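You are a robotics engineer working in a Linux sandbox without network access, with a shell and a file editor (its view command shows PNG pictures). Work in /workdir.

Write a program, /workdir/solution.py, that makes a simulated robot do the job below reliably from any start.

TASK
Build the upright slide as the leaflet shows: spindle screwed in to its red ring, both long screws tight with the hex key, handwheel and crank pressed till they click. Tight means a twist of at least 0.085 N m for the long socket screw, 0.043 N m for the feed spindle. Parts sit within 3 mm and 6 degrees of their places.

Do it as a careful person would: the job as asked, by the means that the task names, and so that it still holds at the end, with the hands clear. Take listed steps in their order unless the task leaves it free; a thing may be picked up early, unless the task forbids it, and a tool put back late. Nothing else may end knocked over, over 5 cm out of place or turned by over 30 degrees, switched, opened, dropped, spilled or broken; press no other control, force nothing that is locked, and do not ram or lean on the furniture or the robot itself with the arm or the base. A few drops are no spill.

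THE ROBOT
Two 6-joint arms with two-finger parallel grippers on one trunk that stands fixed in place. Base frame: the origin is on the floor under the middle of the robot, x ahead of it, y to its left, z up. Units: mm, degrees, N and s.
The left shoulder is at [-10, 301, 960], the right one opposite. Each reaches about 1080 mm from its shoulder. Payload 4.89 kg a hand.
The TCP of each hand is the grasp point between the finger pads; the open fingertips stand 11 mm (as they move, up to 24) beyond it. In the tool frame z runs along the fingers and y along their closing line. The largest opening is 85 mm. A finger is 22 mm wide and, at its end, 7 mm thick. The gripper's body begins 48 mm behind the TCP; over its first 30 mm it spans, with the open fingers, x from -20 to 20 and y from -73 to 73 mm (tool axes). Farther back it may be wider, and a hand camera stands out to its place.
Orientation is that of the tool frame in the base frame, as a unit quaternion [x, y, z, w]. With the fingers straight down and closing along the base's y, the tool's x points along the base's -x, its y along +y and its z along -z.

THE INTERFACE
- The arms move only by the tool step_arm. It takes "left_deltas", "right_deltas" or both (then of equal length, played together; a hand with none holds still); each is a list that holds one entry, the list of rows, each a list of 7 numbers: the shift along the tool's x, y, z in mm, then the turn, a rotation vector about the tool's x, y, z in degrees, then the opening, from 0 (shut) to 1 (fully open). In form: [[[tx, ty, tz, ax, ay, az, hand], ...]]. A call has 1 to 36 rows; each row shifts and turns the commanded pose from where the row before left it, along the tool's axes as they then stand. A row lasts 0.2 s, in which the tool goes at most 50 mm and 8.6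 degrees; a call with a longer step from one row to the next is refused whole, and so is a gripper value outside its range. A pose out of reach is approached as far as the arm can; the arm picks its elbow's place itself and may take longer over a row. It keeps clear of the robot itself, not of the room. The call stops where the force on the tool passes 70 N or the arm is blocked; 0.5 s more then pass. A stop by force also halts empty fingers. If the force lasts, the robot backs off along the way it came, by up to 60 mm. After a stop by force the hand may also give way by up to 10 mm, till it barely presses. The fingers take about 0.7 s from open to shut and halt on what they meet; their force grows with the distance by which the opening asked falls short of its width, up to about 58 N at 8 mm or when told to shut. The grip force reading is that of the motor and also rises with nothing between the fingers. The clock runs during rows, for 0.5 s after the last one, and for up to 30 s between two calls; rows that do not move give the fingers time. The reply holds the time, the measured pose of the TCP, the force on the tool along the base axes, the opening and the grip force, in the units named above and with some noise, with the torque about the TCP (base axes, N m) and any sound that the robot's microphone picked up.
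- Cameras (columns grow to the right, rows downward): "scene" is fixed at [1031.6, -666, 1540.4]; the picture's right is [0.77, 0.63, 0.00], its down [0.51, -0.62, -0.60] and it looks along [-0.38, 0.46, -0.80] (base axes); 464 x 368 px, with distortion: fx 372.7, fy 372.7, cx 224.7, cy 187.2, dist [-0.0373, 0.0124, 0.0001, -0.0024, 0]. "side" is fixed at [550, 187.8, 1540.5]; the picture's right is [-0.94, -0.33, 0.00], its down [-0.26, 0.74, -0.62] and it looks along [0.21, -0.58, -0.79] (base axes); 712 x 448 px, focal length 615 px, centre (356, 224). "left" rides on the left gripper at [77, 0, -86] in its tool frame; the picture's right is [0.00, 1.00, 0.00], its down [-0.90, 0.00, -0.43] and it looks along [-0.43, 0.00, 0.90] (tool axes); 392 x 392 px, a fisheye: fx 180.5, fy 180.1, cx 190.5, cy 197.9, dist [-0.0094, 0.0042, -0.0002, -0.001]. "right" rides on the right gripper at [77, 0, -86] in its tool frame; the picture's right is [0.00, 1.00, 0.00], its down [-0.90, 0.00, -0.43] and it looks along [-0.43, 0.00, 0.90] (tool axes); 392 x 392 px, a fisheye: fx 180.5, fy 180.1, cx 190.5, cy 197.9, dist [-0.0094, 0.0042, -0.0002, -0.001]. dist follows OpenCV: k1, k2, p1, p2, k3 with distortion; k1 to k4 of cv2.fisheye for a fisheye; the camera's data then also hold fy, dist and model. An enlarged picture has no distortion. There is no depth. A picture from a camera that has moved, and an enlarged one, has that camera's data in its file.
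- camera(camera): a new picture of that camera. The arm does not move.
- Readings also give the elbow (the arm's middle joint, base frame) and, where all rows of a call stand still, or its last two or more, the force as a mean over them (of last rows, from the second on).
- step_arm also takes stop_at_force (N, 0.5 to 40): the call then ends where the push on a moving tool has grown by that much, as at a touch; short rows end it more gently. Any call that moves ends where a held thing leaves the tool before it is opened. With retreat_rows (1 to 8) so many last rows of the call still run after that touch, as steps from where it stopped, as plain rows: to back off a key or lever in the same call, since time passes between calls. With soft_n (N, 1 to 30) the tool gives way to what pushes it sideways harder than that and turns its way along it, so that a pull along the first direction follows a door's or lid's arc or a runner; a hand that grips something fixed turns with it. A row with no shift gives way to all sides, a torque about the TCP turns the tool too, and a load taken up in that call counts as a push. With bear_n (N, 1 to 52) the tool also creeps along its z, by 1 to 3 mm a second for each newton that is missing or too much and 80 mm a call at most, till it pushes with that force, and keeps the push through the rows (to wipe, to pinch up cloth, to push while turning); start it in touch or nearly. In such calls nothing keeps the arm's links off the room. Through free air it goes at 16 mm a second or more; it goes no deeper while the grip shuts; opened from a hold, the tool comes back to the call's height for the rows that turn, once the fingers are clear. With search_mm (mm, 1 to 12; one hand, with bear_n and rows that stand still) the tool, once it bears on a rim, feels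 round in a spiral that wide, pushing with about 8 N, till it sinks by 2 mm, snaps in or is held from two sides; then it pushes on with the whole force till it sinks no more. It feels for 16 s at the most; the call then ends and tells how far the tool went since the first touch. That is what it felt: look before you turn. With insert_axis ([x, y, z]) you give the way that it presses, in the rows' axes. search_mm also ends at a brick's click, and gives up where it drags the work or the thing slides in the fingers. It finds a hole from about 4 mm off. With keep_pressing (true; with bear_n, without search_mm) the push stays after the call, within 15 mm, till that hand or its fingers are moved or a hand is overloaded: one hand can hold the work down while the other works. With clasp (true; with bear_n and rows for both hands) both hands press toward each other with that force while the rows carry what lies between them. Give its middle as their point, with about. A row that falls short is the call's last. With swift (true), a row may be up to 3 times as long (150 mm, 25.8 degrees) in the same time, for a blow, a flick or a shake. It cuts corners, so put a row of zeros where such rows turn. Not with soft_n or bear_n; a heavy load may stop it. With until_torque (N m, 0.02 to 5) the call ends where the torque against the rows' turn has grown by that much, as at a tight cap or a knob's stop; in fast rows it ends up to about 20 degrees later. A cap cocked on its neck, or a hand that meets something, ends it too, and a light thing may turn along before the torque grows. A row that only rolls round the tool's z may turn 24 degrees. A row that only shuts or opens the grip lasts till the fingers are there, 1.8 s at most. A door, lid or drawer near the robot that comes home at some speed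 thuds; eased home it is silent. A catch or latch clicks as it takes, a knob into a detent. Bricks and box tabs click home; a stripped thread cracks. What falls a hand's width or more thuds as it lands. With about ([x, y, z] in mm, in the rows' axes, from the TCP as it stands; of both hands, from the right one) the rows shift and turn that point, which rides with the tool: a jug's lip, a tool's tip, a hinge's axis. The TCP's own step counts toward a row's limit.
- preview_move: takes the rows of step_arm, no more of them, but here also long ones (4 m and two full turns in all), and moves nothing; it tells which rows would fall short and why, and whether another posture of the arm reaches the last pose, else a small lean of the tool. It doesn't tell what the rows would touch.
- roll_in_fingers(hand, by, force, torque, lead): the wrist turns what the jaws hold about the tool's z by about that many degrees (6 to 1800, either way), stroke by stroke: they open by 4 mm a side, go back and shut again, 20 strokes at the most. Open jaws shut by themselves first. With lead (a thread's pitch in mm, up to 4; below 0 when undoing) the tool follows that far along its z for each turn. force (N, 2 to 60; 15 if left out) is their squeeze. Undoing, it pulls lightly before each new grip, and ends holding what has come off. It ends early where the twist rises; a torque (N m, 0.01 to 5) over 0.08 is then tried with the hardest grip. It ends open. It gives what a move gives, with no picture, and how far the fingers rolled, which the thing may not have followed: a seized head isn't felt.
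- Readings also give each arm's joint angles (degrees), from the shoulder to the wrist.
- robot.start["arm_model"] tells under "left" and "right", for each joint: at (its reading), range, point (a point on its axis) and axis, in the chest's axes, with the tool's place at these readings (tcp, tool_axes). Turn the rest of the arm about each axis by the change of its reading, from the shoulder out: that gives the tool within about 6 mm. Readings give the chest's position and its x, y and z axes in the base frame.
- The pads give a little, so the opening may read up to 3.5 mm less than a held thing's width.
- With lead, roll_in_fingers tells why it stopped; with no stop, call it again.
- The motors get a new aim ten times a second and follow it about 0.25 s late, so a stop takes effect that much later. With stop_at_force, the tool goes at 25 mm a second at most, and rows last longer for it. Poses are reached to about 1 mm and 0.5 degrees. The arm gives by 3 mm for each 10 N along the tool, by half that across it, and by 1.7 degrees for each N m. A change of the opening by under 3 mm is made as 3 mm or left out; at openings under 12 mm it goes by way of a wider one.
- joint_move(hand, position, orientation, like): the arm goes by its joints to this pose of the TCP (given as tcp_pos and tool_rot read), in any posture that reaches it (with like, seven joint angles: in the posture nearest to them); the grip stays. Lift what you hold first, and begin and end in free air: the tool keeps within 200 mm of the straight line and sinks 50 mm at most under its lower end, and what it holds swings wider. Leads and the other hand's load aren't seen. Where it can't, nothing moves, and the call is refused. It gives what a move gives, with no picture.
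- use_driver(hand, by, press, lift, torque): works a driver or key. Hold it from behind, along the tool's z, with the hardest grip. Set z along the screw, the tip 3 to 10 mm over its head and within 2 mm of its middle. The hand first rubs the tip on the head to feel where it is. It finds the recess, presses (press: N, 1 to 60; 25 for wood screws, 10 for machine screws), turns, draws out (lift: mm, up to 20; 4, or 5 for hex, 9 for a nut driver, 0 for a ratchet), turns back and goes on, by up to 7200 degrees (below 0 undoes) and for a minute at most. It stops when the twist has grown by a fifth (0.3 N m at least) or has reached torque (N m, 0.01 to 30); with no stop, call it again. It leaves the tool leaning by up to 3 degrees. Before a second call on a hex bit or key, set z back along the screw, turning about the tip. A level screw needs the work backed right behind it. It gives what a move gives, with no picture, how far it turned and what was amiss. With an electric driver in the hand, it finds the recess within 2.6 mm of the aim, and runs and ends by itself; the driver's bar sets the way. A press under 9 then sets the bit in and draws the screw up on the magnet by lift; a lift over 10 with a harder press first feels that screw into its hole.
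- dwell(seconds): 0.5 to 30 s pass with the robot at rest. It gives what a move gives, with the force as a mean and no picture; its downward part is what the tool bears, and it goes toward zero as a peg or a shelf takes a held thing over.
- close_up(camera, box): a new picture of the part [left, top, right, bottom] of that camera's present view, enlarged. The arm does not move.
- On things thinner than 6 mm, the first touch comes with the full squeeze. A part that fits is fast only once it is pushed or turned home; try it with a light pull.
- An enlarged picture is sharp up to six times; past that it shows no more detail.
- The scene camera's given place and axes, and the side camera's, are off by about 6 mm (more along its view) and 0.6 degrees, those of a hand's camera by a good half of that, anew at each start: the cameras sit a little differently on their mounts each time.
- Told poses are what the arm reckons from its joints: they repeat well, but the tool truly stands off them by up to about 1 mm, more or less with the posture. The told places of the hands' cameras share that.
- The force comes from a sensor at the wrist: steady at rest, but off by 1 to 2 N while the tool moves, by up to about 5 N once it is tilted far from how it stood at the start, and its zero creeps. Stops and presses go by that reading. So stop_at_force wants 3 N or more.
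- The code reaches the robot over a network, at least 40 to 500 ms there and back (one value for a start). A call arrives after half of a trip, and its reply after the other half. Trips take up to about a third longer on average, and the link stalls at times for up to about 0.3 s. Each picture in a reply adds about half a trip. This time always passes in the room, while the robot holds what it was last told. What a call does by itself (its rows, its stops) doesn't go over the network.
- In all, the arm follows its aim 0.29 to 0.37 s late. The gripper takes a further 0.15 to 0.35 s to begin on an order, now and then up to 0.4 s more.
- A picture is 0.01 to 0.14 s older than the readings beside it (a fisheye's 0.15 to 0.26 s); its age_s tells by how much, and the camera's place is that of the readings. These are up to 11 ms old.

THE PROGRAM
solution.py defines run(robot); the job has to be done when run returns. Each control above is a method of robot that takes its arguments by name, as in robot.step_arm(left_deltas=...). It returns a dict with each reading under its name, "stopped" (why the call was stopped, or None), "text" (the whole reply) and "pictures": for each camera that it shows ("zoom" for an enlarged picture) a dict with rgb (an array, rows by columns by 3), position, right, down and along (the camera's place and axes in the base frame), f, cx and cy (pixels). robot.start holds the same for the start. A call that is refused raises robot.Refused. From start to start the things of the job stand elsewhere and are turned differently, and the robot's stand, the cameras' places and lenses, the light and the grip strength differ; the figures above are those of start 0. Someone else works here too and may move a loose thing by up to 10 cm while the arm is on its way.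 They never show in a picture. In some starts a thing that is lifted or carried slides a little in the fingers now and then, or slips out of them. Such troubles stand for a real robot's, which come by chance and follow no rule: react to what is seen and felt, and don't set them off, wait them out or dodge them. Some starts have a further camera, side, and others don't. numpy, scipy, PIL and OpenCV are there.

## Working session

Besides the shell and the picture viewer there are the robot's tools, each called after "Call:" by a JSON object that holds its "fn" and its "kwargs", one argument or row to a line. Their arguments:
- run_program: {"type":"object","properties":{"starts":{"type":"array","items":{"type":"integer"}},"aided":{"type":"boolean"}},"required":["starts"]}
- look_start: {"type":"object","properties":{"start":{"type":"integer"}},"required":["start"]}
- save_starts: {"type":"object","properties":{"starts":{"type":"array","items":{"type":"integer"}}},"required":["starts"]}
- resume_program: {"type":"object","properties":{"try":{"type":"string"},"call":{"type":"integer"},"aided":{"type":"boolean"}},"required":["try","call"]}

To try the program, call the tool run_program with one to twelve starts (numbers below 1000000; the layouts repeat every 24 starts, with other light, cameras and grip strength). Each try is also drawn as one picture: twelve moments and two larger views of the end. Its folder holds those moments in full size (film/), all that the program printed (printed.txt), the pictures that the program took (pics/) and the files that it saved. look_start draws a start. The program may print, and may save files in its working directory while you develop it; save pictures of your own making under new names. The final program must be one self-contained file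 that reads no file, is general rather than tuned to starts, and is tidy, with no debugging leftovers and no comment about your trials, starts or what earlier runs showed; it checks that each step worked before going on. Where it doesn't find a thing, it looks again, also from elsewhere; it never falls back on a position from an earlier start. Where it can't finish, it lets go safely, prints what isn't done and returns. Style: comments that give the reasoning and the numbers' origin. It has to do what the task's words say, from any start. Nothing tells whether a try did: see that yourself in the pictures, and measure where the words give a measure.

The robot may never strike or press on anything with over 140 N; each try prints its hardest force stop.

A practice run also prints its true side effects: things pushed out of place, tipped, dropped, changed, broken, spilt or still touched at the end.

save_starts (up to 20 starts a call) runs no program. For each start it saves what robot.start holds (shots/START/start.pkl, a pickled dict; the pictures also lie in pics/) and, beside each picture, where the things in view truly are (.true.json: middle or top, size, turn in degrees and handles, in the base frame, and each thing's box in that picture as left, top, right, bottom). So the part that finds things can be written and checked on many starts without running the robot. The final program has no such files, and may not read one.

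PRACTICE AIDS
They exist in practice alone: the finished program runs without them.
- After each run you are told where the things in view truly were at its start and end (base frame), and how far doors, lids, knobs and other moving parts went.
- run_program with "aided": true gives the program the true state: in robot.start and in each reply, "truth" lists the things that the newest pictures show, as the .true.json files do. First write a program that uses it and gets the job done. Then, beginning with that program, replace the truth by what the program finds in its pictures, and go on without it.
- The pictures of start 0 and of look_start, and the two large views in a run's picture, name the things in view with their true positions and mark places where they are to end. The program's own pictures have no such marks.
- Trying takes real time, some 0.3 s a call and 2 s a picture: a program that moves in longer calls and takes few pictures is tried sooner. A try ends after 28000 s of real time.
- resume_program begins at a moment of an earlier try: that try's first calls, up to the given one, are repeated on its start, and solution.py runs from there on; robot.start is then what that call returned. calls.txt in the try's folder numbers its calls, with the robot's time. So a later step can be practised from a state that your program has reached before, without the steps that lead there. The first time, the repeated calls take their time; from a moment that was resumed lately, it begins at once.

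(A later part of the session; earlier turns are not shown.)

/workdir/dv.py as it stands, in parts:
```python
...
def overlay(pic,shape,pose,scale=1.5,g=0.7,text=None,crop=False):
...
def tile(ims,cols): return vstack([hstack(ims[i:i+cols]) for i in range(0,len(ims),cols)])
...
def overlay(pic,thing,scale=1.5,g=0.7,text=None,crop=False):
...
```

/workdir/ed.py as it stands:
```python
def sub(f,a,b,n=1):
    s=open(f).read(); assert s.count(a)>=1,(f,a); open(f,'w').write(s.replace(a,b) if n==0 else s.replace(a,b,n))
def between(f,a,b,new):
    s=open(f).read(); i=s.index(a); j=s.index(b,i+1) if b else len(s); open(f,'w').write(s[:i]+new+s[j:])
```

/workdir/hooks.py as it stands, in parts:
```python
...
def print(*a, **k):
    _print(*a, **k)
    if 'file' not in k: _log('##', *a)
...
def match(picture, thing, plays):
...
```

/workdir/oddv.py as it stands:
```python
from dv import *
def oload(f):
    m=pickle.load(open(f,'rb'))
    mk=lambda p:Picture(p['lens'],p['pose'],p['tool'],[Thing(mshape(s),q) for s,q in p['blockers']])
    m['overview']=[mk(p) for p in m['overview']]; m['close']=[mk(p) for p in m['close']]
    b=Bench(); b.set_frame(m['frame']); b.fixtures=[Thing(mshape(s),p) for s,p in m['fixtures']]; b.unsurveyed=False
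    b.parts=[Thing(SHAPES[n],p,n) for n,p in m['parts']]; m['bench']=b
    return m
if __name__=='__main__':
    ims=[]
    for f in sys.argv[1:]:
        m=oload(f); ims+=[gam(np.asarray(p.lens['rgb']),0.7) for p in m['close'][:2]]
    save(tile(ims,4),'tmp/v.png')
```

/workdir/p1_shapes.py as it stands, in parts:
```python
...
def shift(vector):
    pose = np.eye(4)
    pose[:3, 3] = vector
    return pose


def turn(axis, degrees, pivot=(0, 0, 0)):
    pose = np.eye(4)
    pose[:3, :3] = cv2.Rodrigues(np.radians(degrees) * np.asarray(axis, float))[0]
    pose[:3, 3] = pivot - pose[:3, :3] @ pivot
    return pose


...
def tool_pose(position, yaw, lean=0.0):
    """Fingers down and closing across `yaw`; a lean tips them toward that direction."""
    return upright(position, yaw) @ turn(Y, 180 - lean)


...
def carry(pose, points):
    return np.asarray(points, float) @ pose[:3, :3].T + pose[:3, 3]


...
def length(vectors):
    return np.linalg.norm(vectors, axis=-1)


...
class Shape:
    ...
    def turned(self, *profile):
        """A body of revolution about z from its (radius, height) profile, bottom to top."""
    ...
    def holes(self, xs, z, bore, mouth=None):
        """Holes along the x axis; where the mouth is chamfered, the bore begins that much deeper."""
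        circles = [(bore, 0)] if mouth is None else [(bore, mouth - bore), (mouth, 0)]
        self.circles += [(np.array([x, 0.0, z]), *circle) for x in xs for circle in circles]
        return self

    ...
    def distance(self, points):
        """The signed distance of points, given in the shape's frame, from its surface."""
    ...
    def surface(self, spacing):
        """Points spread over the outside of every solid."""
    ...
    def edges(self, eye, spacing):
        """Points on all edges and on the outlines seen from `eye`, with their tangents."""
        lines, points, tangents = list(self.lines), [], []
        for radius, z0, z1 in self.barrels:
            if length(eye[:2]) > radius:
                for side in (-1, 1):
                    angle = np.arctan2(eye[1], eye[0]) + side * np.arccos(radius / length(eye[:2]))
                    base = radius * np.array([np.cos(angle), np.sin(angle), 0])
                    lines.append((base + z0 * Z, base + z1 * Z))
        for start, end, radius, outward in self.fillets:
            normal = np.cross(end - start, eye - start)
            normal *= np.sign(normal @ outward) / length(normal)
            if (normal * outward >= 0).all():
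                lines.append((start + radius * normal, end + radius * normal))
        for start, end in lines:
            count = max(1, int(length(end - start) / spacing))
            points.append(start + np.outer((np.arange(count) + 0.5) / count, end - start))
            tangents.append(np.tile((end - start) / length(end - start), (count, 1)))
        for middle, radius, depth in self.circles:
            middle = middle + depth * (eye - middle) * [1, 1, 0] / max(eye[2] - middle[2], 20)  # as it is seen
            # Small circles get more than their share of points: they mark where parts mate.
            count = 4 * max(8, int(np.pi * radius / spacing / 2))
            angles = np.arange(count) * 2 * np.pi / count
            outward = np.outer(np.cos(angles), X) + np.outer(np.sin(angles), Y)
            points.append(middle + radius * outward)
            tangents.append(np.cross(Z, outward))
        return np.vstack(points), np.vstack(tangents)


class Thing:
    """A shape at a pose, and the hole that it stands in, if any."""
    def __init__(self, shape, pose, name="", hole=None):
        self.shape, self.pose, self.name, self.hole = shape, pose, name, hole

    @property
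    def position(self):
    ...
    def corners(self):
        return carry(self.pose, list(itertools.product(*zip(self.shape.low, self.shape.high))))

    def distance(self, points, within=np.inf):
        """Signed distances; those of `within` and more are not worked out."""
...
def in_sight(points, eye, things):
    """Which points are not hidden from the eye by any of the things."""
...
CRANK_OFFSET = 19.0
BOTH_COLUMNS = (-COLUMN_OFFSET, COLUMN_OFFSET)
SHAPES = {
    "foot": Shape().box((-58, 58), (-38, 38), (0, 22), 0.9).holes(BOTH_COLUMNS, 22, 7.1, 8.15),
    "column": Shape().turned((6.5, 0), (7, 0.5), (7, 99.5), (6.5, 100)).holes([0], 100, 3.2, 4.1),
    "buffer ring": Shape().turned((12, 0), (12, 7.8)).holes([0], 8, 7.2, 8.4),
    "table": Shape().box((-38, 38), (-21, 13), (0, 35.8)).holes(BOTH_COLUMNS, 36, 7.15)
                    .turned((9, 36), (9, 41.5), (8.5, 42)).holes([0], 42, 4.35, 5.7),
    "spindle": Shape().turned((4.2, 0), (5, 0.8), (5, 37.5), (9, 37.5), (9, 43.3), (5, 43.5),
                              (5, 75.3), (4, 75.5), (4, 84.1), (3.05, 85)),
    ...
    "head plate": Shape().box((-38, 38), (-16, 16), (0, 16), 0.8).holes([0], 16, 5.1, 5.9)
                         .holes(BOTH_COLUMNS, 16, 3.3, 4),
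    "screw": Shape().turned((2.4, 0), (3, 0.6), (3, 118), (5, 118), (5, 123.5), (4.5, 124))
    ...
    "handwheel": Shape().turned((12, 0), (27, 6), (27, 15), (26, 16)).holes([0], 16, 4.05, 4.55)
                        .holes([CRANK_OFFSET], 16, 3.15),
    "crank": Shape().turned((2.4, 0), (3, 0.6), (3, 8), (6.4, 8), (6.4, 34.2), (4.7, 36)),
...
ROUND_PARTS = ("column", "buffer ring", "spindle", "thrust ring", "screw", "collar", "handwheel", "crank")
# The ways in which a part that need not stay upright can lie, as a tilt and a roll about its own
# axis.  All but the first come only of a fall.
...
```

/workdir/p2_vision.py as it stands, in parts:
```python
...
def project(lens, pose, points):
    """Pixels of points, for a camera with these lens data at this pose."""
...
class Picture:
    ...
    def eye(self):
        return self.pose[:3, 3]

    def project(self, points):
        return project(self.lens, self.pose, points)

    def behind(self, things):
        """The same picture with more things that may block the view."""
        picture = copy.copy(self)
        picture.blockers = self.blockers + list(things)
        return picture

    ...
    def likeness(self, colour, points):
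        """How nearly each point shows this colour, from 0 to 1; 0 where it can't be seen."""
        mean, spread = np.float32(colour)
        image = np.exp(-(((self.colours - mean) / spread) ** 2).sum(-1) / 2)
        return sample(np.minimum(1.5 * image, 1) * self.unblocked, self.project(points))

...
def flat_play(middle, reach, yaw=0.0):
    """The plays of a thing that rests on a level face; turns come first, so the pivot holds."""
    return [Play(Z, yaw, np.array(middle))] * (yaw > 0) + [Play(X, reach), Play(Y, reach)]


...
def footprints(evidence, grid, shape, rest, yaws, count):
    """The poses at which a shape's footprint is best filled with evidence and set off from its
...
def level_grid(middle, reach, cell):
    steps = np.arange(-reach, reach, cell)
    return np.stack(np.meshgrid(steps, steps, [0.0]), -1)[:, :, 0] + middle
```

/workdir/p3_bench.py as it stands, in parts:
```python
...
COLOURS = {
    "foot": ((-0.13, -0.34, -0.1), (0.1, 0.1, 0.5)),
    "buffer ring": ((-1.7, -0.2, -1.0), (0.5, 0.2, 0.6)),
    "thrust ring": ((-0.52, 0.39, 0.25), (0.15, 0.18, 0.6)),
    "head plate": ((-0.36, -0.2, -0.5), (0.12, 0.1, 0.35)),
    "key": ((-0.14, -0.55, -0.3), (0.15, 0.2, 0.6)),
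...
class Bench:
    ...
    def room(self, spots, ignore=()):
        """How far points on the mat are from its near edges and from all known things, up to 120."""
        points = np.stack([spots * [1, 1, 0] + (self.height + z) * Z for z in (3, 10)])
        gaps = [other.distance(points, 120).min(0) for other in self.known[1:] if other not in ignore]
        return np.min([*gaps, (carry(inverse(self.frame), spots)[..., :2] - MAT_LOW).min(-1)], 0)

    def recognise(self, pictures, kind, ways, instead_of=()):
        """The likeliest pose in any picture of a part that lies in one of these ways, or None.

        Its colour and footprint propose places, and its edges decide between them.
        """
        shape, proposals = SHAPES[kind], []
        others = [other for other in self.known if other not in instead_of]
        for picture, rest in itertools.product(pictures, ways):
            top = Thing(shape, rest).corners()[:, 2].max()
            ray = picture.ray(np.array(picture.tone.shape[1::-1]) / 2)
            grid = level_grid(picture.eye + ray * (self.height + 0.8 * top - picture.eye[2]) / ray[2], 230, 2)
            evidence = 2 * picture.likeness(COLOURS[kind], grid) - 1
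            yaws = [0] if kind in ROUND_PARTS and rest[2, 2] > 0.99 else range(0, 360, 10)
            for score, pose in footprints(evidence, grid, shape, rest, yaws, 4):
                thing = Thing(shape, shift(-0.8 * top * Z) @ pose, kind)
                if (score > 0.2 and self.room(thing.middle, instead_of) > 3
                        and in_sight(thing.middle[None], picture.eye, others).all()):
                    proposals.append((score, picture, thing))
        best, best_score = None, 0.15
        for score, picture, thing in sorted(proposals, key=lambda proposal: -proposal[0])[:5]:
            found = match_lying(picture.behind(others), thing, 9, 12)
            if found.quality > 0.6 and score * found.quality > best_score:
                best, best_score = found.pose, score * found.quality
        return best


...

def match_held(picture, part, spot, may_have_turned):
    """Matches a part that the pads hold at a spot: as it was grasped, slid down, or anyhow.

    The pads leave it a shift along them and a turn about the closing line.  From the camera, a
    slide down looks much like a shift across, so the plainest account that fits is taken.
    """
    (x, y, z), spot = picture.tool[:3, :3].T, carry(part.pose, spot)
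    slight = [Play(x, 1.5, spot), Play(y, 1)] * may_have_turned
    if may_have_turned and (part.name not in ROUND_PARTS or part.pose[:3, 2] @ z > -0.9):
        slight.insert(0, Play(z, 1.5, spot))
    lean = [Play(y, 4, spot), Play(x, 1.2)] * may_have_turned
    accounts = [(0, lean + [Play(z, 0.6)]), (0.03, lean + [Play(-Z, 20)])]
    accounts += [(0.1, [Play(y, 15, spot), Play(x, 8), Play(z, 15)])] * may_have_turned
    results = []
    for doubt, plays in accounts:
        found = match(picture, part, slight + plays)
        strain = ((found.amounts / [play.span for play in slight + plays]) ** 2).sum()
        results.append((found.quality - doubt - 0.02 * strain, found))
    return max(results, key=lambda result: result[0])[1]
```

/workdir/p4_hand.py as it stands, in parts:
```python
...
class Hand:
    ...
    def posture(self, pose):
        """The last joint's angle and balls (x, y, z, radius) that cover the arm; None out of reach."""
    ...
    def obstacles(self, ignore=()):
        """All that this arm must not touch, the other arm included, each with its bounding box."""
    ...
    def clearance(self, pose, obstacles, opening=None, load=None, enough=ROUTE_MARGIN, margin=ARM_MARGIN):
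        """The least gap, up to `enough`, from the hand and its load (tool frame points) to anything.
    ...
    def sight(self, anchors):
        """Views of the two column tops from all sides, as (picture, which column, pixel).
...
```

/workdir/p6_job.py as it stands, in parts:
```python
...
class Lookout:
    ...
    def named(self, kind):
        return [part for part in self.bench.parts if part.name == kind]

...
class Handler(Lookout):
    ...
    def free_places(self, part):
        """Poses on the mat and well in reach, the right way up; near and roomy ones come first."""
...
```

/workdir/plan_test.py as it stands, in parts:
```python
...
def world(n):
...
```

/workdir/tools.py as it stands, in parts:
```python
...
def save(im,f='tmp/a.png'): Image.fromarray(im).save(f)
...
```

```bash
cd /workdir && cat drops.py | head -40; python3 drops.py 2>&1 | tail -50; grep -h "@@" runs/042*/log.txt | cut -c1-150
```

```text
import re,sys,numpy as np
for run in sys.argv[1:]:
    try: L=open(run+'/log.txt').read().splitlines()
    except: continue
    for i,l in enumerate(L):
        m=re.search(r"\[ *([\d.]+)\|.*pick \('([a-z ]+)', '\[([^\]]*)\]",l)
        if m: pk=(float(m.group(1)),m.group(2),np.array(m.group(3).split(),float))
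        m=re.search(r"\[ *([\d.]+)\|.*step_arm .*?\} \[([^\]]*)\].*left the tool",l)
        if m:
            p=np.array(m.group(2).split(','),float); inpick=any('pick RAISED' in x for x in L[i:i+3])
            nxt=next((x for x in L[i:] if ' inspect ' in x or 'find_again' in x),'')
            print(run[5:],'IN PICK' if inpick else (pk[1],'dt %.1f'%(float(m.group(1))-pk[0]),'dxy %.0f'%np.linalg.norm((p-pk[2])[:2])),'h %.0f'%(p[2]-740),nxt[13:60])
[ 149.1| 68] @@ DROP column at 3.7 hand 44 h 252 -> moved 120 low -2 z 7 tilt 90 [  26. -118.] 
[ 177.6| 82] @@ DROP column at 2.1 hand 0 h 177 -> moved 1 low 4 z 54 tilt 0 [44.  0.] 
[ 210.1| 98] @@ DROP buffer ring at 4.8 hand 143 h 144 -> moved 119 low 0 z 4 tilt 0 [ 189. -227.] 
[ 241.3|114] @@ DROP buffer ring at 4.0 hand 142 h 141 -> moved 58 low 0 z 4 tilt 0 [ 37. -90.] 
[ 275.8|130] @@ DROP table at 3.1 hand 110 h 211 -> moved 111 low -740 z -719 tilt 180 [-161.  139.] ODD
[ 382.4|181] @@ DROP spindle at 1.8 hand 4 h 146 -> moved 1 low 4 z 46 tilt 0 [89.  0.] 
[ 427.4|201] @@ DROP thrust ring at 3.8 hand 37 h 99 -> moved 16 low 0 z 3 tilt 0 [   2. -128.] 
[ 459.9|216] @@ DROP head plate at 2.4 hand 0 h 75 -> moved 5 low 0 z 8 tilt 0 [  19. -179.] 
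[ 490.8|231] @@ DROP screw at 4.3 hand 55 h 285 -> moved 88 low -4 z 4 tilt 89 [79. 37.] 
[ 518.8|245] @@ DROP screw at 1.6 hand 5 h 285 -> moved 4 low 4 z 66 tilt 4 [30. 70.] ODD
[ 578.7|280] @@ skipped no way to take hold of the key
[ 611.9|297] @@ DROP collar at 1.8 hand 1 h 84 -> moved 0 low 0 z 6 tilt 0 [ -33. -318.] 
[ 650.7|316] @@ DROP handwheel at 5.0 hand 57 h 117 -> moved 76 low 0 z 8 tilt 0 [ 100. -232.] 
[ 686.4|333] @@ DROP crank at 1.8 hand 6 h 146 -> moved 4 low -2 z 7 tilt 90 [-67.   8.] 
[ 136.1| 70] @@ DROP column at 3.6 hand 50 h 226 -> moved 69 low -4 z 8 tilt 94 [-68.   9.] ODD
[ 201.6|116] @@ DROP column at 4.8 hand 120 h 171 -> moved 82 low 0 z 50 tilt 0 [109. -51.] 
[ 229.6|133] @@ DROP buffer ring at 2.6 hand 66 h 113 -> moved 18 low 0 z 4 tilt 0 [  55. -148.] 
[ 259.3|149] @@ DROP buffer ring at 4.2 hand 301 h 183 -> moved 276 low 0 z 4 tilt 180 [ 284. -139.] ODD
[ 344.1|201] @@ DROP table at 1.4 hand 0 h 161 -> moved 14 low 0 z 21 tilt 0 [176. -42.] 
[ 370.7|216] @@ DROP spindle at 2.4 hand 1 h 208 -> moved 0 low 4 z 46 tilt 0 [90.  0.] 
[ 397.3|232] @@ DROP thrust ring at 3.8 hand 91 h 124 -> moved 64 low 0 z 3 tilt 0 [ 108. -124.] 
[ 429.5|250] @@ DROP head plate at 4.8 hand 281 h 182 -> moved 282 low 0 z 8 tilt 180 [ 255. -199.] ODD
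[ 508.0|298] @@ DROP screw at 3.4 hand 57 h 282 -> moved 112 low -5 z 6 tilt 87 [107.  49.] 
[ 533.9|313] @@ DROP screw at 4.4 hand 99 h 258 -> moved 101 low -5 z 5 tilt 88 [130.  40.] 
[ 536.9|316] @@ skipped no way to take hold of the key
[ 566.7|333] @@ DROP collar at 4.6 hand 243 h 166 -> moved 198 low 22 z 28 tilt 0 [ 167. -147.] ODD
[ 656.0|383] @@ DROP handwheel at 4.6 hand 83 h 183 -> moved 91 low -7 z 26 tilt 90 [ 154. -229.] ODD
[ 737.9|436] @@ DROP crank at 2.5 hand 25 h 98 -> moved 4 low -1 z 7 tilt 90 [226.  29.] 
[ 146.4| 67] @@ DROP column at 2.7 hand 1 h 163 -> moved 0 low 4 z 54 tilt 0 [ 0. -0.] 
[ 162.7| 76] @@ skipped no place from which to look
[ 162.7| 76] @@ failed Unreachable('no place from which to look')
[ 162.7| 77] @@ skipped no place from which to look
[ 162.7| 77] @@ failed Unreachable('no place from which to look')
[ 162.7| 78] @@ skipped no place from which to look
[ 162.7| 78] @@ failed Unreachable('no place from which to look')
[ 162.7| 79] @@ skipped no place from which to look
[ 162.7| 79] @@ failed Unreachable('no place from which to look')
[ 162.7| 80] @@ skipped no place from which to look
[ 162.7| 80] @@ failed Unreachable('no place from which to look')
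[ 162.7| 81] @@ skipped no place from which to look
[ 162.7| 81] @@ failed Unreachable('no place from which to look')
[ 162.7| 82] @@ skipped no place from which to look
[ 162.7| 82] @@ failed Unreachable('no place from which to look')
[ 162.7| 83] @@ skipped no place from which to look
[ 162.7| 83] @@ failed Unreachable('no place from which to look')
[ 162.7| 84] @@ skipped no place from which to look
[ 162.7| 84] @@ failed Unreachable('no place from which to look')
[ 162.7| 85] @@ skipped no place from which to look
[ 162.7| 85] @@ failed Unreachable('no place from which to look')
[ 162.7| 86] @@ skipped no place from which to look
[ 162.7| 86] @@ failed Unreachable('no place from which to look')
[ 162.7| 87] @@ skipped no place from which to look
[ 162.7| 87] @@ failed Unreachable('no place from which to look')
[ 162.7| 88] @@ skipped no place from which to look
[ 162.7| 88] @@ failed Unreachable('no place from which to look')
```

```bash
cd /workdir && grep -n -B12 -A45 "left the fingers" runs/043_start190/log.txt | cut -c1-220 | head -120; grep -n -B6 -A12 "met something" runs/043_start214/log.txt | cut -c1-250 | head -40
```

```text
62-[ 209.4| 97]   match13 seat column q0.90 [-0.02] [ 754.01 -235.79  781.15] 
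63-[ 209.4| 97] measure_hold (True, '[ -0.85   0.06 103.45] z[ 0. -0. -1.] yaw -80') cpu 0.2
64-[ 212.3| 98]   settle [  0.05  -0.7  -14.7 ] 0.30 [-0.05  0.2   0.6 ] 0.30
65-[ 215.7| 99]     step_arm {'stop_at_force': 8, 'soft_n': 3} [753.2, -236.2, 856.9] F [-0.3, -0.8, 0.2] T [0.09, -0.13, 0.01] w 13.6 stopped in row 13 (right hand): the force on the tool changed by as mu
66-[ 215.7| 99] lower_onto ('miss', array([0.45, 0.11, 0.  ])) cpu 0.7
67-[ 221.4|102] attempt ('=======', 'fit', [('column', 24.0)], True) cpu 1.8
68-[ 228.6|106] look tilt 0 dist 160 f 823 cpu 0.2
69-[ 228.6|106]   match14 find_again buffer ring q0.95 [-0.12 -0.16] [ 636.58 -386.41  741.45] 
70-[ 236.8|110]   settle [  0.08  -0.31 -15.21] 0.19 [ 0.38  0.29 -0.11] 0.19
71-[ 240.1|111]     step_arm {'stop_at_force': 6} [636.4, -386.9, 764.7] F [-0.1, -0.7, 0.7] T [0.1, -0.02, 0.0] w 38.1 
72-[ 243.8|113] pick ('buffer ring', '[ 636.58 -386.41  765.39] z[ 0. -0. -1.] yaw -0', 38, 'w', 24.1, 'hold', '[-0.13  0.   23.45] z[-0. -0. -1.] yaw -0') cpu 0.0
73-[ 247.8|115]     step_arm {} [710.6, -283.3, 900.7] F [-0.5, -0.1, 0.4] T [0.01, -0.09, -0.01] w 0.0 stopped in row 4 (right hand): the held thing left the tool; the comma heard: thud
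74:[ 247.8|115] look RAISED the buffer ring left the fingers
75:[ 247.8|115] ##   setback: the buffer ring left the fingers
76-[ 250.2|117] look tilt 0 dist 160 f 837 cpu 0.2
77-[ 250.2|117]   match15 find_again buffer ring q0.08 [-0.65 -2.22] [ 635.92 -388.63  741.45] 
78-[ 250.2|117]   match16 find_again buffer ring q0.15 [20.01 29.01] [ 656.59 -357.4   741.45] 
79-[ 250.2|117] ##   setback: the buffer ring is not where it was
80-[ 256.5|120] look tilt 0 dist 319 f 324 cpu 0.2
81-[ 259.9|122] look tilt 0 dist 320 f 326 cpu 0.2
82-[ 266.4|125] look tilt 0 dist 320 f 417 cpu 0.2
83-[ 269.7|127] look tilt 0 dist 321 f 420 cpu 0.2
84-[ 272.8|129] look tilt 0 dist 319 f 417 cpu 0.2
85-[ 275.9|131] look tilt 0 dist 320 f 416 cpu 0.2
86-[ 279.1|133] look tilt 0 dist 321 f 421 cpu 0.2
87-[ 282.2|135] look tilt 0 dist 319 f 417 cpu 0.2
88-[ 285.3|137] look tilt 0 dist 320 f 417 cpu 0.2
89-[ 288.5|139] look tilt 0 dist 321 f 420 cpu 0.1
90-[ 291.9|141] look tilt 0 dist 320 f 438 cpu 0.2
91-[ 294.9|143] look tilt 0 dist 321 f 437 cpu 0.2
92-[ 294.9|143] survey [('table', [654.0, -147.0, 762.0]), ('handwheel', [764.0, -338.0, 749.0]), ('head plate', [902.0, -324.0, 749.0]), ('collar', [607.0, -265.0, 747.0]), ('crank', [855.0, -168.0, 748.0]), ('buffer ri
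93-[ 303.5|146] look tilt 0 dist 190 f 1032 cpu 0.4
94-[ 303.5|146]   match17 find_again buffer ring q1.00 [0.17 0.11] [668.25  30.27 741.45] 
95-[ 313.7|150]   settle [  1.05   0.07 -14.71] 0.16 [-0.25 -0.03  0.29] 0.16
96-[ 316.8|151]     step_arm {'stop_at_force': 6} [668.9, 30.1, 765.3] F [-0.1, -0.1, 0.4] T [0.01, -0.03, 0.02] w 38.1 
97-[ 322.2|154] pick RAISED the fingers did not close on the buffer ring
98-[ 322.2|154] ##   setback: the fingers did not close on the buffer ring
99-[ 326.2|157] look tilt 0 dist 220 f 826 cpu 0.3
100-[ 326.2|157]   match18 find_again buffer ring q0.13 [ 2.35 -3.44] [670.6   26.84 741.45] 
101-[ 326.2|157]   match19 find_again buffer ring q0.25 [ 17.43 -24.65] [685.68   5.63 741.45] 
102-[ 326.2|157] ##   setback: the buffer ring is not where it was
103-[ 331.7|160] look tilt 0 dist 320 f 316 cpu 0.2
104-[ 334.8|162] look tilt 0 dist 320 f 321 cpu 0.2
105-[ 339.1|164] look tilt 0 dist 321 f 436 cpu 0.2
106-[ 342.3|166] look tilt 0 dist 320 f 436 cpu 0.2
107-[ 345.4|168] look tilt 0 dist 320 f 438 cpu 0.2
108-[ 348.5|170] look tilt 0 dist 321 f 438 cpu 0.2
109-[ 351.8|172] look tilt 0 dist 319 f 436 cpu 0.2
110-[ 354.8|174] look tilt 0 dist 320 f 436 cpu 0.2
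111-[ 357.9|176] look tilt 0 dist 319 f 438 cpu 0.2
112-[ 361.2|178] look tilt 0 dist 320 f 438 cpu 0.2
113-[ 364.3|180] look tilt 0 dist 320 f 436 cpu 0.2
114-[ 367.4|182] look tilt 0 dist 321 f 438 cpu 0.2
115-[ 367.4|182] survey [('table', [654.0, -147.0, 762.0]), ('handwheel', [764.0, -338.0, 749.0]), ('head plate', [902.0, -324.0, 749.0]), ('collar', [607.0, -265.0, 747.0]), ('crank', [855.0, -168.0, 748.0]), ('thrust r
116-[ 373.9|185] look tilt 0 dist 160 f 1032 cpu 0.2
117-[ 373.9|185]   match20 find_again buffer ring q0.98 [0.18 0.86] [ 666.02 -346.44  741.45] 
118-[ 383.8|190]   settle [  0.32   0.06 -14.71] 0.42 [-0.08  0.06  0.49] 0.42
119-[ 386.8|191]     step_arm {'stop_at_force': 6} [666.1, -346.6, 765.2] F [0.3, -0.2, -0.2] T [0.02, 0.03, 0.03] w 38.1 
120-[ 390.4|193] pick ('buffer ring', '[ 666.02 -346.44  765.39] z[-0.  0. -1.] yaw 120', 38, 'w', 24.1, 'hold', '[-0.19  0.   23.75] z[ 0.   -0.01 -1.  ] yaw 120') cpu 0.0
103-[ 278.7|163] attempt ('=======', 'fit', [('buffer ring', 24.0)], True) cpu 2.7
104-[ 281.1|165] look tilt 0 dist 160 f 478 cpu 0.2
105-[ 281.1|165]   match22 find_again table q0.97 [-0.2  -0.34  0.5 ] [ 652.51 -149.35  740.88] 
106-[ 281.1|165]   match23 find_again face q0.87 [-0.2  -1.67 -7.12] [ 652.55 -149.08  740.88] 
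107-[ 287.3|168]   settle [  0.39  -0.7  -14.62] 0.31 [ 0.19  0.4  -0.22] 0.31
108-[ 288.8|169]     step_arm {'stop_at_force': 6} [653.1, -145.6, 804.3] F [-2.3, 0.0, 6.6] T [0.07, 0.12, -0.07] w 40.8 stopped in row 5 (right hand): the force on the tool changed by as muc
109:[ 289.9|170] pick RAISED the fingers met something above the table
110:[ 289.9|170] ##   setback: the fingers met something above the table
111-[ 291.8|172] look tilt 0 dist 159 f 440 cpu 0.2
112-[ 291.8|172]   match24 find_again table q0.33 [ 1.73 -2.63  6.91] [ 650.   -142.46  740.88] 
113-[ 291.8|172]   match25 find_again face q0.35 [ 1.54 -4.08  1.38] [ 649.69 -140.07  740.88] 
114-[ 291.8|172]   match26 find_again table q0.98 [  1.72  -8.8  -28.93] [ 643.84 -178.29  740.88] 
115-[ 291.8|172]   match27 find_again face q0.58 [  1.71  -8.76 -28.95] [ 644.99 -170.4   740.88] 
116-[ 299.2|176]   settle [ -0.3   -0.33 -15.42] 0.27 [ 0.6   0.07 -0.02] 0.24 [ 0.5  -0.03 -0.22] 0.24
117-[ 302.1|177]     step_arm {'stop_at_force': 6} [644.3, -174.5, 782.8] F [0.0, -0.7, 0.6] T [0.11, 0.0, 0.0] w 47.6 
118-[ 304.8|179] pick ('table', '[ 644.4  -174.33  782.78] z[ 0. -0. -1.] yaw -8', 48, 'w', 34.0, 'hold', '[-0.17 -4.   41.81] z[ 0.  0. -1.] yaw -180') cpu 0.0
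119-[ 309.8|182] look tilt 0 dist 250 f 419 cpu 0.4
120-[ 309.8|182]   match28 find_again foot q0.99 [-0.05  0.1  -0.61] [ 756.6  -211.47  740.88] 
121-[ 311.7|184] look tilt 0 dist 170 f 535 cpu 0.2
122-[ 311.7|184]   match29 aim face q0.88 [1.21 0.42] [ 761.32 -187.3   852.88] 
```

```bash
cd /workdir && cat plan_test.py dv.py | head -90
cat > leans.py <<'EOF'
from dv import *
from plan_test import world
for n in range(24):
    j=world(n); h=j.hand; b=j.bench; part=j.named('head plate')[0]
    spots=np.unique(np.array([p[:3,3] for p in j.free_places(part)]).round(),axis=0)
    ob=h.obstacles(ignore=[part,b.fixtures[0]]); wb=h.obstacles(ignore=[part]); out=[]
    for lean in (45,-45,-55,-65,-75):
        c=0
        for s in spots:
            c+=any(h.clearance(p,ob,45,None,10)>=8 and h.clearance(p,wb,45,None,1)>0 and h.posture(shift(50*Z)@p) is not None for p in (tool_pose(s+35*Z,yaw,lean) for yaw in range(0,360,20)))
        out.append(c)
    print(n,len(spots),out,flush=True)
EOF
python3 leans.py
```

```text
"""plans all grasps offline from the true places"""
from dv import *
np.set_printoptions(precision=0,suppress=True)
names={'slide foot':'foot','red buffer ring':'buffer ring','slide table':'table','thrust ring':'thrust ring','head plate':'head plate','graduated collar':'collar','slide handwheel':'handwheel','crank handle':'crank'}
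class R: pass
def setpose(h,T): h.reply=dict(h.reply); h.reply[h.name+'_tcp_pos']=T[:3,3]; h.reply[h.name+'_tool_rot']=Rotation.from_matrix(T[:3,:3]).as_quat()
def set_leaflet(b,n):
    x,a,lo,hi=pickle.load(open('leaflets.pkl','rb'))[n]; b.fixtures[-1]=leaflet(b.frame@upright([x,-150,0],a),(lo,hi))
def world(n):
    r=R(); r.start=pickle.load(open(f'shots/{n}/start.pkl','rb')); j=Job(r); o,ex,ey=rackframe(n); j.bench.set_frame(upright(o,heading(ex))); j.bench.unsurveyed=False; set_leaflet(j.bench,n)
    mid=carry(j.bench.frame,[*(MAT_LOW+MAT_HIGH)/2,0]); j.hand=min(j.hands,key=lambda h:length(h.shoulder-mid))
    for h in j.hands: h.travel=(lambda h:lambda goal:setpose(h,goal))(h)
    j.hand.other.park()
    for t in truth(n):
        if t['name'] in names:
            k=names[t['name']]; j.bench.parts.append(Thing(SHAPES[k],upright([*t['centre'][:2],740],t['yaw']+{'crank':-90,'foot':180}.get(k,0))@rests(k)[0],k))
    return j
if __name__=='__main__':
  for n in (map(int,sys.argv[1:]) if sys.argv[1:] else range(24)):
    j=world(n); out=[]; t0=time.time(); foot=j.foot; h=j.hand
    def lean(g): return round(np.degrees(np.arccos(-g.pose[2,2])))
    def pick(part,g): j.last=(part,g)
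    def set_down(places):
        part,g=j.last; out.append(f'move {part.name} lean {lean(g)} w{g.width} by {length(places[0][:3,3]-part.position):.0f}'); part.pose=places[0]
    def rack(key,spins): out.append(f'turn key {spins[0]}'); key.pose=j.bench.free_hole(key)@turn(Z,spins[0])
    j.pick=pick; j.set_down=set_down; j.rack=rack; j.inspect=j.read_label=lambda p:None
    try: j.ready_foot()
    except Setback as e: out.append(f'!!! {e}'); j.built=[foot]
    for seat in [*COLUMN_SEATS,*RING_SEATS,TABLE_SEAT,SPINDLE_SEAT,THRUST_SEAT,PLATE_SEAT,*SCREW_SEATS,Seat('key',-24,136,136,[]),COLLAR_SEAT,WHEEL_SEAT,CRANK_SEAT]:
        part=[p for p in j.named(seat.kind) if p not in j.built][0]; fall=RING_FALL*(seat.kind=='buffer ring')
        places=[foot.pose@upright([seat.x,0,seat.home+fall],s) for s in seat.spins]; lift=seat.entry-seat.home-fall+12
        try:
            j.fetch(part,places,lift); g=j.last[1]
            if lean(g) not in (0,20): out.append(f'{part.name} lean {lean(g)}')
            p=best_placing(h,part,g.hold,g.width,places,lift)
        except Setback as e: out.append(f'!!! {e}'); p=places[0]
        if seat.kind=='key': part.pose=j.bench.free_hole(part); continue
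        part.pose=shift(-(fall+{'spindle':9,'screw':6,'handwheel':1.2}.get(seat.kind,0))*Z)@p
        j.built.append(part)
    print(n,h.name,*out,f'{time.time()-t0:.0f}s',sep=' | ',flush=True)
"""offline helpers: exec the parts, overlays"""
import sys, time, os
import tools
from tools import load, corr, hstack, vstack, gam, save, truth, rackframe, glob, json, pickle, Image
for f in ('p1_shapes.py','p2_vision.py','p3_bench.py','p4_hand.py','p5_grasp.py','p6_job.py'):
    if os.path.exists(f): exec(compile(open(f).read(),f,'exec'))
def overlay(pic,shape,pose,scale=1.5,g=0.7,text=None,crop=False):
    o=Outline(pic,shape,pose,[Play(X,1)],np.zeros(1))
    im=cv2.resize(gam(np.asarray(pic.lens['rgb']),g),None,fx=scale,fy=scale,interpolation=cv2.INTER_CUBIC)
    if len(o.points):
        px,n,_=o.at(np.zeros(1)); st=pic.edge_strength(px,n,1)
        q=(px+0.5)*scale-0.5
        for p,s in zip(q,st):
            cv2.circle(im,tuple(np.round(p).astype(int)),0 if scale<2.5 else 1,(255,255,0) if s>0.25 else (255,0,255),-1)
        if crop:
            lo=np.maximum(q.min(0)-25,0).astype(int); hi=(q.max(0)+25).astype(int); im=im[lo[1]:hi[1],lo[0]:hi[0]].copy()
    if text: cv2.putText(im,text,(3,12),0,0.42,(255,255,255))
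    return im
def tile(ims,cols): return vstack([hstack(ims[i:i+cols]) for i in range(0,len(ims),cols)])
def mshape(v):
    s=Shape(); s.__dict__.update(v); s.circles=[(*c,0)[:3] for c in s.circles]; return s
def mload(run,i):
    m=pickle.load(open(f'runs/{run}/m{i:03d}.pkl','rb'))
    pic=Picture(m['lens'],m['pose'],m['tool'],[Thing(mshape(s),p) for s,p in m['blockers']])
    return m,pic,Thing(mshape(m['shape']),m['start'],m['name']),[Play(*p) for p in m['plays']]
def overlay(pic,thing,scale=1.5,g=0.7,text=None,crop=False):
    o=Outline(pic,thing,[Play(X,1)],np.zeros(1))
    im=cv2.resize(gam(np.asarray(pic.lens['rgb']),g),None,fx=scale,fy=scale,interpolation=cv2.INTER_CUBIC)
    if len(o.points):
        px,n,_=o.at(np.zeros(1)); st=pic.edge_strength(px,n,1); q=(px+0.5)*scale-0.5
        for p,s in zip(q,st): cv2.circle(im,tuple(np.round(p).astype(int)),0 if scale<2.5 else 1,(255,255,0) if s>0.25 else (255,0,255),-1)
        if crop:
            lo=np.maximum(q.min(0)-25,0).astype(int); hi=(q.max(0)+25).astype(int); im=im[lo[1]:hi[1],lo[0]:hi[0]].copy()
    if text: cv2.putText(im,text,(3,12),0,0.42,(255,255,255))
    return im
np.set_printoptions(precision=2,suppress=True,linewidth=200)
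0 60 [59, 60, 59, 35, 19]
1 38 [33, 36, 35, 27, 17]
2 30 [23, 25, 17, 6, 5]
3 60 [53, 55, 47, 28, 19]
4 33 [29, 31, 25, 10, 3]
5 55 [46, 50, 43, 9, 2]
6 47 [41, 42, 36, 18, 4]
7 36 [33, 35, 28, 21, 9]
8 27 [24, 26, 24, 22, 18]
9 37 [33, 34, 27, 25, 14]
10 60 [59, 60, 60, 50, 26]
11 35 [28, 29, 29, 20, 7]
12 24 [20, 22, 16, 10, 3]
13 60 [58, 58, 57, 39, 28]
14 49 [40, 42, 31, 23, 22]
15 25 [21, 23, 20, 12, 3]
16 60 [53, 57, 50, 26, 7]
17 56 [53, 52, 43, 29, 16]
18 26 [25, 25, 24, 17, 8]
19 47 [42, 44, 35, 21, 18]
20 60 [58, 60, 58, 49, 22]
21 60 [60, 60, 57, 42, 24]
22 48 [47, 47, 45, 25, 5]
23 41 [36, 39, 37, 10, 4]
```

```bash
cd /workdir && mkdir -p bak && cp p[1-6]_*.py bak/ && cat > e15.py <<'EOF'
from ed import *
f='p1_shapes.py'
sub(f,"""            middle = middle + depth * (eye - middle) * [1, 1, 0] / max(eye[2] - middle[2], 20)  # as it is seen
""","""            sight = eye - middle  # a sunk circle is drawn where it appears in the face
            middle = middle + depth * sight * [1, 1, 0] / max(sight[2], length(sight) / 3)
""")
sub(f,"""        self.shape, self.pose, self.name, self.hole = shape, pose, name, hole
""","""        self.shape, self.pose, self.name, self.hole = shape, pose, name, hole
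        self.has_fallen = False  # if so, it may lie any way up and on top of other things
""")
sub(f,""".turned((9, 36), (9, 41.5), (8.5, 42)).holes([0], 42, 4.35, 5.7),""",""".turned((9, 36), (9, 41.5), (8.5, 42)).holes([0], 42, 4.35, 5.7)
                    .holes(BOTH_COLUMNS, 0, 7.15),""")
sub(f,""".holes(BOTH_COLUMNS, 16, 3.3, 4),""",""".holes(BOTH_COLUMNS, 16, 3.3, 4).holes(BOTH_COLUMNS, 0, 7.6).holes([0], 0, 10.8),""")
sub(f,""".holes([CRANK_OFFSET], 16, 3.15),""",""".holes([CRANK_OFFSET], 16, 3.15).holes([0], 0, 4.3),""")
between(f,"# The ways in which a part that need not",None,'''# The ways in which a part can lie, as a tilt and a roll about its own axis.  All but the first
# come only of a fall; rings and columns are the same either way up.
UPRIGHT, ON_SIDE, ON_BACK = (0, 0), (90, 0), (180, 0)
LYING = {
    "foot": [UPRIGHT],
    "table": [UPRIGHT, ON_BACK, ON_SIDE, (90, 90), (90, 180), (90, 270)],
    "head plate": [UPRIGHT, ON_BACK, ON_SIDE, (90, 90)],
    "handwheel": [UPRIGHT, ON_BACK, ON_SIDE],
    "buffer ring": [UPRIGHT, ON_SIDE], "thrust ring": [UPRIGHT, ON_SIDE], "collar": [UPRIGHT, ON_SIDE],
    "column": [ON_SIDE, UPRIGHT], "crank": [ON_SIDE, ON_BACK],
    "spindle": [ON_SIDE], "screw": [(89, 0)], "key": [(90, 90)],
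}


@functools.lru_cache(None)
def rests(kind):
    """The poses in which a part can lie on z = 0, about the origin."""
    shape = SHAPES[kind]
    poses = [turn(Y, tilt) @ turn(Z, roll) for tilt, roll in LYING[kind]]
    return [shift([*-Thing(shape, pose).middle[:2], -carry(pose, shape.surface(2))[:, 2].min()]) @ pose
            for pose in poses]


def topple(kind, pose):
    """How far a part is tipped from the way it should lie: 1 for a quarter turn, 2 on its back."""
    return rests(kind)[0][2, 2] - pose[2, 2]
''')
f='p3_bench.py'
between(f,"    def recognise(self","def match_held",'''    def recognise(self, pictures, part, instead_of=()):
        """The poses at which the pictures show a loose part, one for each place, the likeliest first.

        Its colour and footprint propose places, and its edges decide between them.
        """
        kind, shape, proposals = part.name, part.shape, []
        others = [other for other in self.known if other is not part and other not in instead_of]
        ways = rests(kind) if part.has_fallen else rests(kind)[:1]
        for picture, rest in itertools.product(pictures, ways):
            top = Thing(shape, rest).corners()[:, 2].max()
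            ray = picture.ray(np.array(picture.tone.shape[1::-1]) / 2)
            grid = level_grid(picture.eye + ray * (self.height + 0.8 * top - picture.eye[2]) / ray[2], 230, 2)
            evidence = 2 * picture.likeness(COLOURS[kind], grid) - 1
            yaws = [0] if kind in ROUND_PARTS and abs(rest[2, 2]) > 0.99 else range(0, 360, 10)
            for score, pose in footprints(evidence, grid, shape, rest, yaws, 4):
                thing = Thing(shape, shift(-0.8 * top * Z) @ pose, kind)
                if score > 0.2 and self.room(thing.middle, self.known if part.has_fallen else [part, *instead_of]) > 3:
                    proposals.append((score, picture, thing))
        places = []  # each a list of (merit, thing)
        for score, picture, thing in sorted(proposals, key=lambda proposal: -proposal[0]):
            if part.has_fallen:
                thing.pose = landed(thing, picture.eye, others)
            place = next((place for place in places if length((place[0][1].middle - thing.middle)[:2]) < 25), [])
            if (len(place) < 2 + len(ways) if place else len(places) < 4) and in_sight(thing.middle[None], picture.eye, others)[0]:
                found = match_lying(picture.behind(others), thing, 9, 12)
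                places += [place] * (not place)
                place.append((score * found.quality * (found.quality > 0.6), Thing(shape, found.pose)))
        best = sorted((max(place, key=lambda entry: entry[0]) for place in places), key=lambda entry: -entry[0])
        return [thing.pose for merit, thing in best if merit > 0.15]


def landed(part, eye, others):
    """The pose of a fallen part that seems to lie on the mat, if other things in fact hold it up.

    That is the lowest along the line of sight, a rod at any slope, at which it cuts into none
    of them, give or take 3 mm to the side.  The racks are the highest things that it can lie on.
    """
    middle, axis = part.middle, part.pose[:3, 2]
    ray = (eye - middle) / (eye - middle)[2]
    slopes = sorted(range(-36, 37, 3), key=abs) if part.shape.is_rod and abs(axis[2]) < 0.5 else [0]
    poses = [turn(np.cross(axis, Z), slope, middle) @ part.pose for slope in slopes]
    points = np.array([carry(pose, part.shape.surface(7)) for pose in poses])
    points = points[:, None] + 3 * np.array([0 * X, X, -X, Y, -Y])[:, None]
    near = [other for other in others if other.distance(points[0, 0], 20).min() < 20]
    for lift in range(0, 42, 2):
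        gaps = np.min([other.distance(points + lift * ray, 1).min(-1) for other in near], 0, initial=1).max(-1)
        if np.any(gaps > -0.8):
            return shift(lift * ray) @ poses[np.argmax(gaps > -0.8)]
    return part.pose


def match_lying(picture, part, reach, yaw):
    """Matches a part that lies on a level face, both ways round if its ends differ."""
    is_level = abs(part.pose[2, 2]) > 0.99
    if is_level and part.name in ROUND_PARTS:
        return match(picture, part, flat_play(part.middle, reach))
    # A twin keeps the slope at which the part lies.
    axis = np.cross(np.cross(part.pose[:3, 2], Z), part.pose[:3, 2]) if part.shape.is_rod else Z
    twins = [Thing(part.shape, turn(axis / length(axis), 180, part.middle) @ part.pose)] * (part.name == "table" or not is_level)
    return max((match(picture, thing, flat_play(part.middle, reach, yaw)) for thing in (part, *twins)),
               key=lambda found: found.quality)


''')
EOF
python3 e15.py; ls runs/042*/odd*.pkl runs/039*/ | head -30; grep -n "recognise" *.py | grep -v "^e[0-9]\|solution"
```

```text
runs/042_start192/odd010.pkl
runs/042_start192/odd016.pkl
runs/042_start205/odd005.pkl
runs/042_start205/odd009.pkl
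runs/042_start205/odd015.pkl
runs/042_start205/odd020.pkl
runs/042_start205/odd023.pkl

runs/039_start120/:
calls.txt
film
film.png
log.txt
m001.jpg
m001.pkl
m002.jpg
m002.pkl
m003.jpg
m003.pkl
m004.jpg
m004.pkl
m005.jpg
m005.pkl
m006.jpg
m006.pkl
m007.jpg
m007.pkl
m008.jpg
m008.pkl
m009.jpg
a11.py:8:        th=b.recognise(ps,k,[resting(k,90 if k=='crank' else 0)])
hooks.py:38:    if who in ('recognise', 'sight'): return m
mock.py:52:    def recognise(s,pics,kind,ways,instead_of=()):
mock.py:60:    Bench.recognise=recognise
p3_bench.py:143:    def recognise(self, pictures, part, instead_of=()):
p6_job.py:92:            pose = self.bench.recognise(self.pictures, part.name, ways)
p6_job.py:165:        pose = self.bench.recognise(pictures, "foot", rests("foot"), instead_of=self.built)
t_survey.py:27:        pose=bench.recognise(pics,part.name,rests(part.name)[:1]); dv.match_lying=ml
```

```bash
cd /workdir && sed -i 's/"screw": \[(89, 0)\]/"screw": [ON_SIDE]/' p1_shapes.py && cat > t_odd.py <<'EOF'
from oddv import *
import dv
G=dv.__dict__; ml=G['match_lying']
def spy(pic,thing,*a):
    f=ml(pic,thing,*a); t=Thing(thing.shape,f.pose); LOG.append(f"({t.middle[0]:.0f},{t.middle[1]:.0f},{t.middle[2]-740:.0f} z{f.pose[2,2]:.1f} q{f.quality:.2f})"); return f
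G['match_lying']=spy
ims=[]
for f in sys.argv[1:]:
    m=oload(f); b=m['bench']; part=Thing(SHAPES[m['kind']],None,m['kind']); part.has_fallen=True; t=m['truth']; c=np.array(t['centre'])
    print(f,m['kind'],c,t['tilt'],t['yaw'])
    for name,pics in (('overview',m['overview']),('close',m['close'][:1])):
        if not pics: continue
        LOG=[]; t0=time.time(); P=b.recognise(pics,part)
        print('  ',name,[(np.round(Thing(part.shape,p).middle-c).tolist(),round(np.degrees(np.arccos(p[2,2])))) for p in P],f'{time.time()-t0:.1f}s'); print('      ',*LOG)
        if name=='close' and P: ims.append(overlay(pics[0].behind(b.known),Thing(part.shape,P[0]),1.0))
save(tile(ims,3),'tmp/v.png')
EOF
python3 t_odd.py runs/042*/odd*.pkl
```

```text
runs/042_start192/odd010.pkl table [525. -51.  21.] 180 -6.0
   overview [([206.0, -378.0, 775.0], 90), ([177.0, -380.0, 775.0], 90)] 19.5s
       (703,-462,56 z0.0 q0.48) (731,-429,56 z0.0 q0.74) (697,-461,56 z0.0 q0.54) (730,-429,56 z0.0 q0.70) (702,-431,56 z0.0 q0.63) (704,-432,56 z0.0 q0.61) (1002,-410,78 z0.0 q0.37) (1002,-405,78 z0.0 q0.34) (715,-454,35 z0.0 q0.45) (715,-454,35 z0.0 q0.44) (721,-433,35 z0.0 q0.51) (711,-430,35 z0.0 q0.44) (721,-433,35 z0.0 q0.51) (723,-454,39 z1.0 q0.40) (710,-430,35 z0.0 q0.46) (718,-450,39 z-1.0 q0.44) (699,-426,39 z1.0 q0.36) (712,-443,39 z1.0 q0.38) (690,-432,39 z-1.0 q0.28) (713,-443,39 z-1.0 q0.37)
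   close [] 1.3s
      
runs/042_start192/odd016.pkl screw [ 716. -120.  806.] 4 -122.0
   overview [([51.0, -33.0, -59.0], 90), ([11.0, -86.0, -43.0], 105), ([82.0, -37.0, -53.0], 96), ([-23.0, -263.0, -59.0], 90)] 3.7s
       (767,-153,7 z0.0 q0.75) (768,-154,7 z0.0 q0.78) (727,-206,23 z-0.3 q0.80) (779,-157,13 z-0.1 q0.85) (798,-157,13 z-0.1 q0.66) (727,-206,23 z-0.3 q0.75) (693,-383,7 z-0.0 q0.65)
   close [([53.0, -29.0, -59.0], 90), ([57.0, 94.0, -57.0], 90)] 0.5s
       (769,-149,7 z-0.0 q0.78) (773,-26,9 z0.0 q0.83)
runs/042_start205/odd005.pkl column [ 617. -131.  748.] 94 -125.0
   overview [([160.0, -28.0, 79.0], 0), ([376.0, -146.0, 12.0], 87)] 5.1s
       (806,-133,69 z1.0 q0.47) (756,-111,77 z1.0 q0.42) (777,-159,87 z1.0 q0.76) (776,-113,81 z1.0 q0.59) (971,-288,51 z1.0 q0.24) (754,-152,87 z1.0 q0.47) (993,-277,20 z0.1 q0.75)
   close [([2.0, -1.0, 12.0], 63)] 0.7s
       (648,-196,51 z1.0 q0.22) (645,-144,51 z1.0 q0.51) (600,-189,51 z1.0 q0.34) (619,-132,20 z0.5 q0.71)
runs/042_start205/odd009.pkl buffer ring [ 969. -279.  744.] 180 39.0
   overview [([-229.0, -8.0, 1.0], 0), ([-0.0, 1.0, 1.0], 0)] 2.5s
       (740,-287,5 z1.0 q1.00) (969,-278,5 z1.0 q1.00) (740,-287,5 z1.0 q1.00) (980,-280,13 z0.0 q0.61) (736,-301,13 z0.0 q0.56) (740,-287,5 z1.0 q1.00) (961,-280,13 z0.0 q0.56)
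   close [([-0.0, 0.0, 1.0], 0)] 0.4s
       (969,-279,5 z1.0 q0.96) (953,-281,13 z0.0 q0.60)
runs/042_start205/odd015.pkl head plate [ 940. -339.  748.] 180 69.0
   overview [([0.0, -0.0, 1.0], 180), ([-85.0, 163.0, 9.0], 90), ([-18.0, -23.0, 31.0], 90)] 13.8s
       (940,-340,9 z1.0 q0.95) (940,-339,9 z-1.0 q0.97) (954,-344,17 z0.0 q0.49) (936,-349,9 z1.0 q0.69) (936,-349,9 z-1.0 q0.59) (895,-363,61 z0.0 q0.35) (942,-322,39 z0.0 q0.52) (922,-362,39 z0.0 q0.71) (928,-380,39 z0.0 q0.62) (855,-176,17 z0.0 q0.78) (940,-363,17 z0.0 q0.55) (907,-343,31 z1.0 q0.27) (908,-342,31 z-1.0 q0.34) (905,-344,39 z0.0 q0.37) (858,-182,9 z1.0 q0.60) (860,-182,9 z-1.0 q0.66) (838,-189,39 z0.0 q0.39)
   close [([0.0, -0.0, 1.0], 180)] 1.7s
       (940,-340,9 z1.0 q0.93) (940,-339,9 z-1.0 q0.94) (940,-340,17 z0.0 q0.50) (945,-324,39 z0.0 q0.59) (933,-356,39 z0.0 q0.63)
runs/042_start205/odd020.pkl collar [ 852. -287.  768.] 0 11.0
   overview [([-203.0, 139.0, -12.0], 90), ([130.0, -173.0, -8.0], 90)] 4.1s
       (981,-441,14 z0.0 q0.47) (643,-149,14 z0.0 q0.66) (978,-498,14 z0.0 q0.44) (649,-148,16 z0.0 q0.90) (984,-393,14 z0.0 q0.46) (982,-424,14 z0.0 q0.42) (635,-139,14 z0.0 q0.90) (650,-146,16 z0.0 q0.69) (982,-460,20 z0.0 q0.72) (981,-471,24 z0.0 q0.56) (984,-422,24 z0.0 q0.52) (974,-496,19 z1.0 q0.37)
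   close [([0.0, -0.0, 1.0], 0)] 0.4s
       (852,-287,29 z1.0 q0.99) (848,-282,36 z0.0 q0.43)
runs/042_start205/odd023.pkl handwheel [ 839. -369.  766.] 90 64.0
   overview [([-1.0, -1.0, 2.0], 90), ([21.0, 200.0, 2.0], 90), ([154.0, 99.0, 2.0], 90)] 6.3s
       (993,-270,28 z0.0 q0.64) (860,-169,28 z0.0 q0.80) (875,-182,28 z0.0 q0.69) (989,-443,68 z0.0 q0.38) (843,-183,28 z0.0 q0.82) (838,-370,28 z0.0 q0.97) (839,-369,28 z0.0 q0.88) (980,-450,58 z0.0 q0.38) (834,-367,28 z0.0 q0.91) (993,-260,28 z0.0 q0.43) (839,-369,28 z0.0 q0.85) (870,-155,28 z0.0 q0.56) (851,-190,28 z0.0 q0.52) (836,-365,9 z1.0 q0.43)
   close [([-0.0, -0.0, 2.0], 90)] 0.9s
       (839,-369,28 z0.0 q0.88) (854,-294,50 z0.0 q0.45) (844,-284,31 z1.0 q0.43) (847,-283,31 z-1.0 q0.45) (836,-365,9 z1.0 q0.40) (834,-368,9 z-1.0 q0.39)
```

```bash
cd /workdir && cat > t_odd2.py <<'EOF'
from oddv import *
ims=[]
for f in sys.argv[1:]:
    m=oload(f); c=np.array(m['truth']['centre'],float)
    pics=sorted(m['overview'],key=lambda p:length((p.eye-c)[:2]))[:2]
    for p in pics:
        im=gam(np.asarray(p.lens['rgb']),0.7).copy(); q=p.project(c); cv2.circle(im,tuple(int(v) for v in q),45,(255,255,0),1); ims.append(im)
        mean,spread=np.float32(COLOURS[m['kind']]); L=np.minimum(1.5*np.exp(-(((p.colours-mean)/spread)**2).sum(-1)/2),1)*p.unblocked
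        ims.append(np.repeat((255*L).astype(np.uint8)[...,None],3,2))
save(tile(ims,4),'tmp/v.png')
EOF
python3 t_odd2.py runs/042_start205/odd005.pkl runs/042_start205/odd020.pkl runs/042_start192/odd016.pkl
```

```text
(no output)
```

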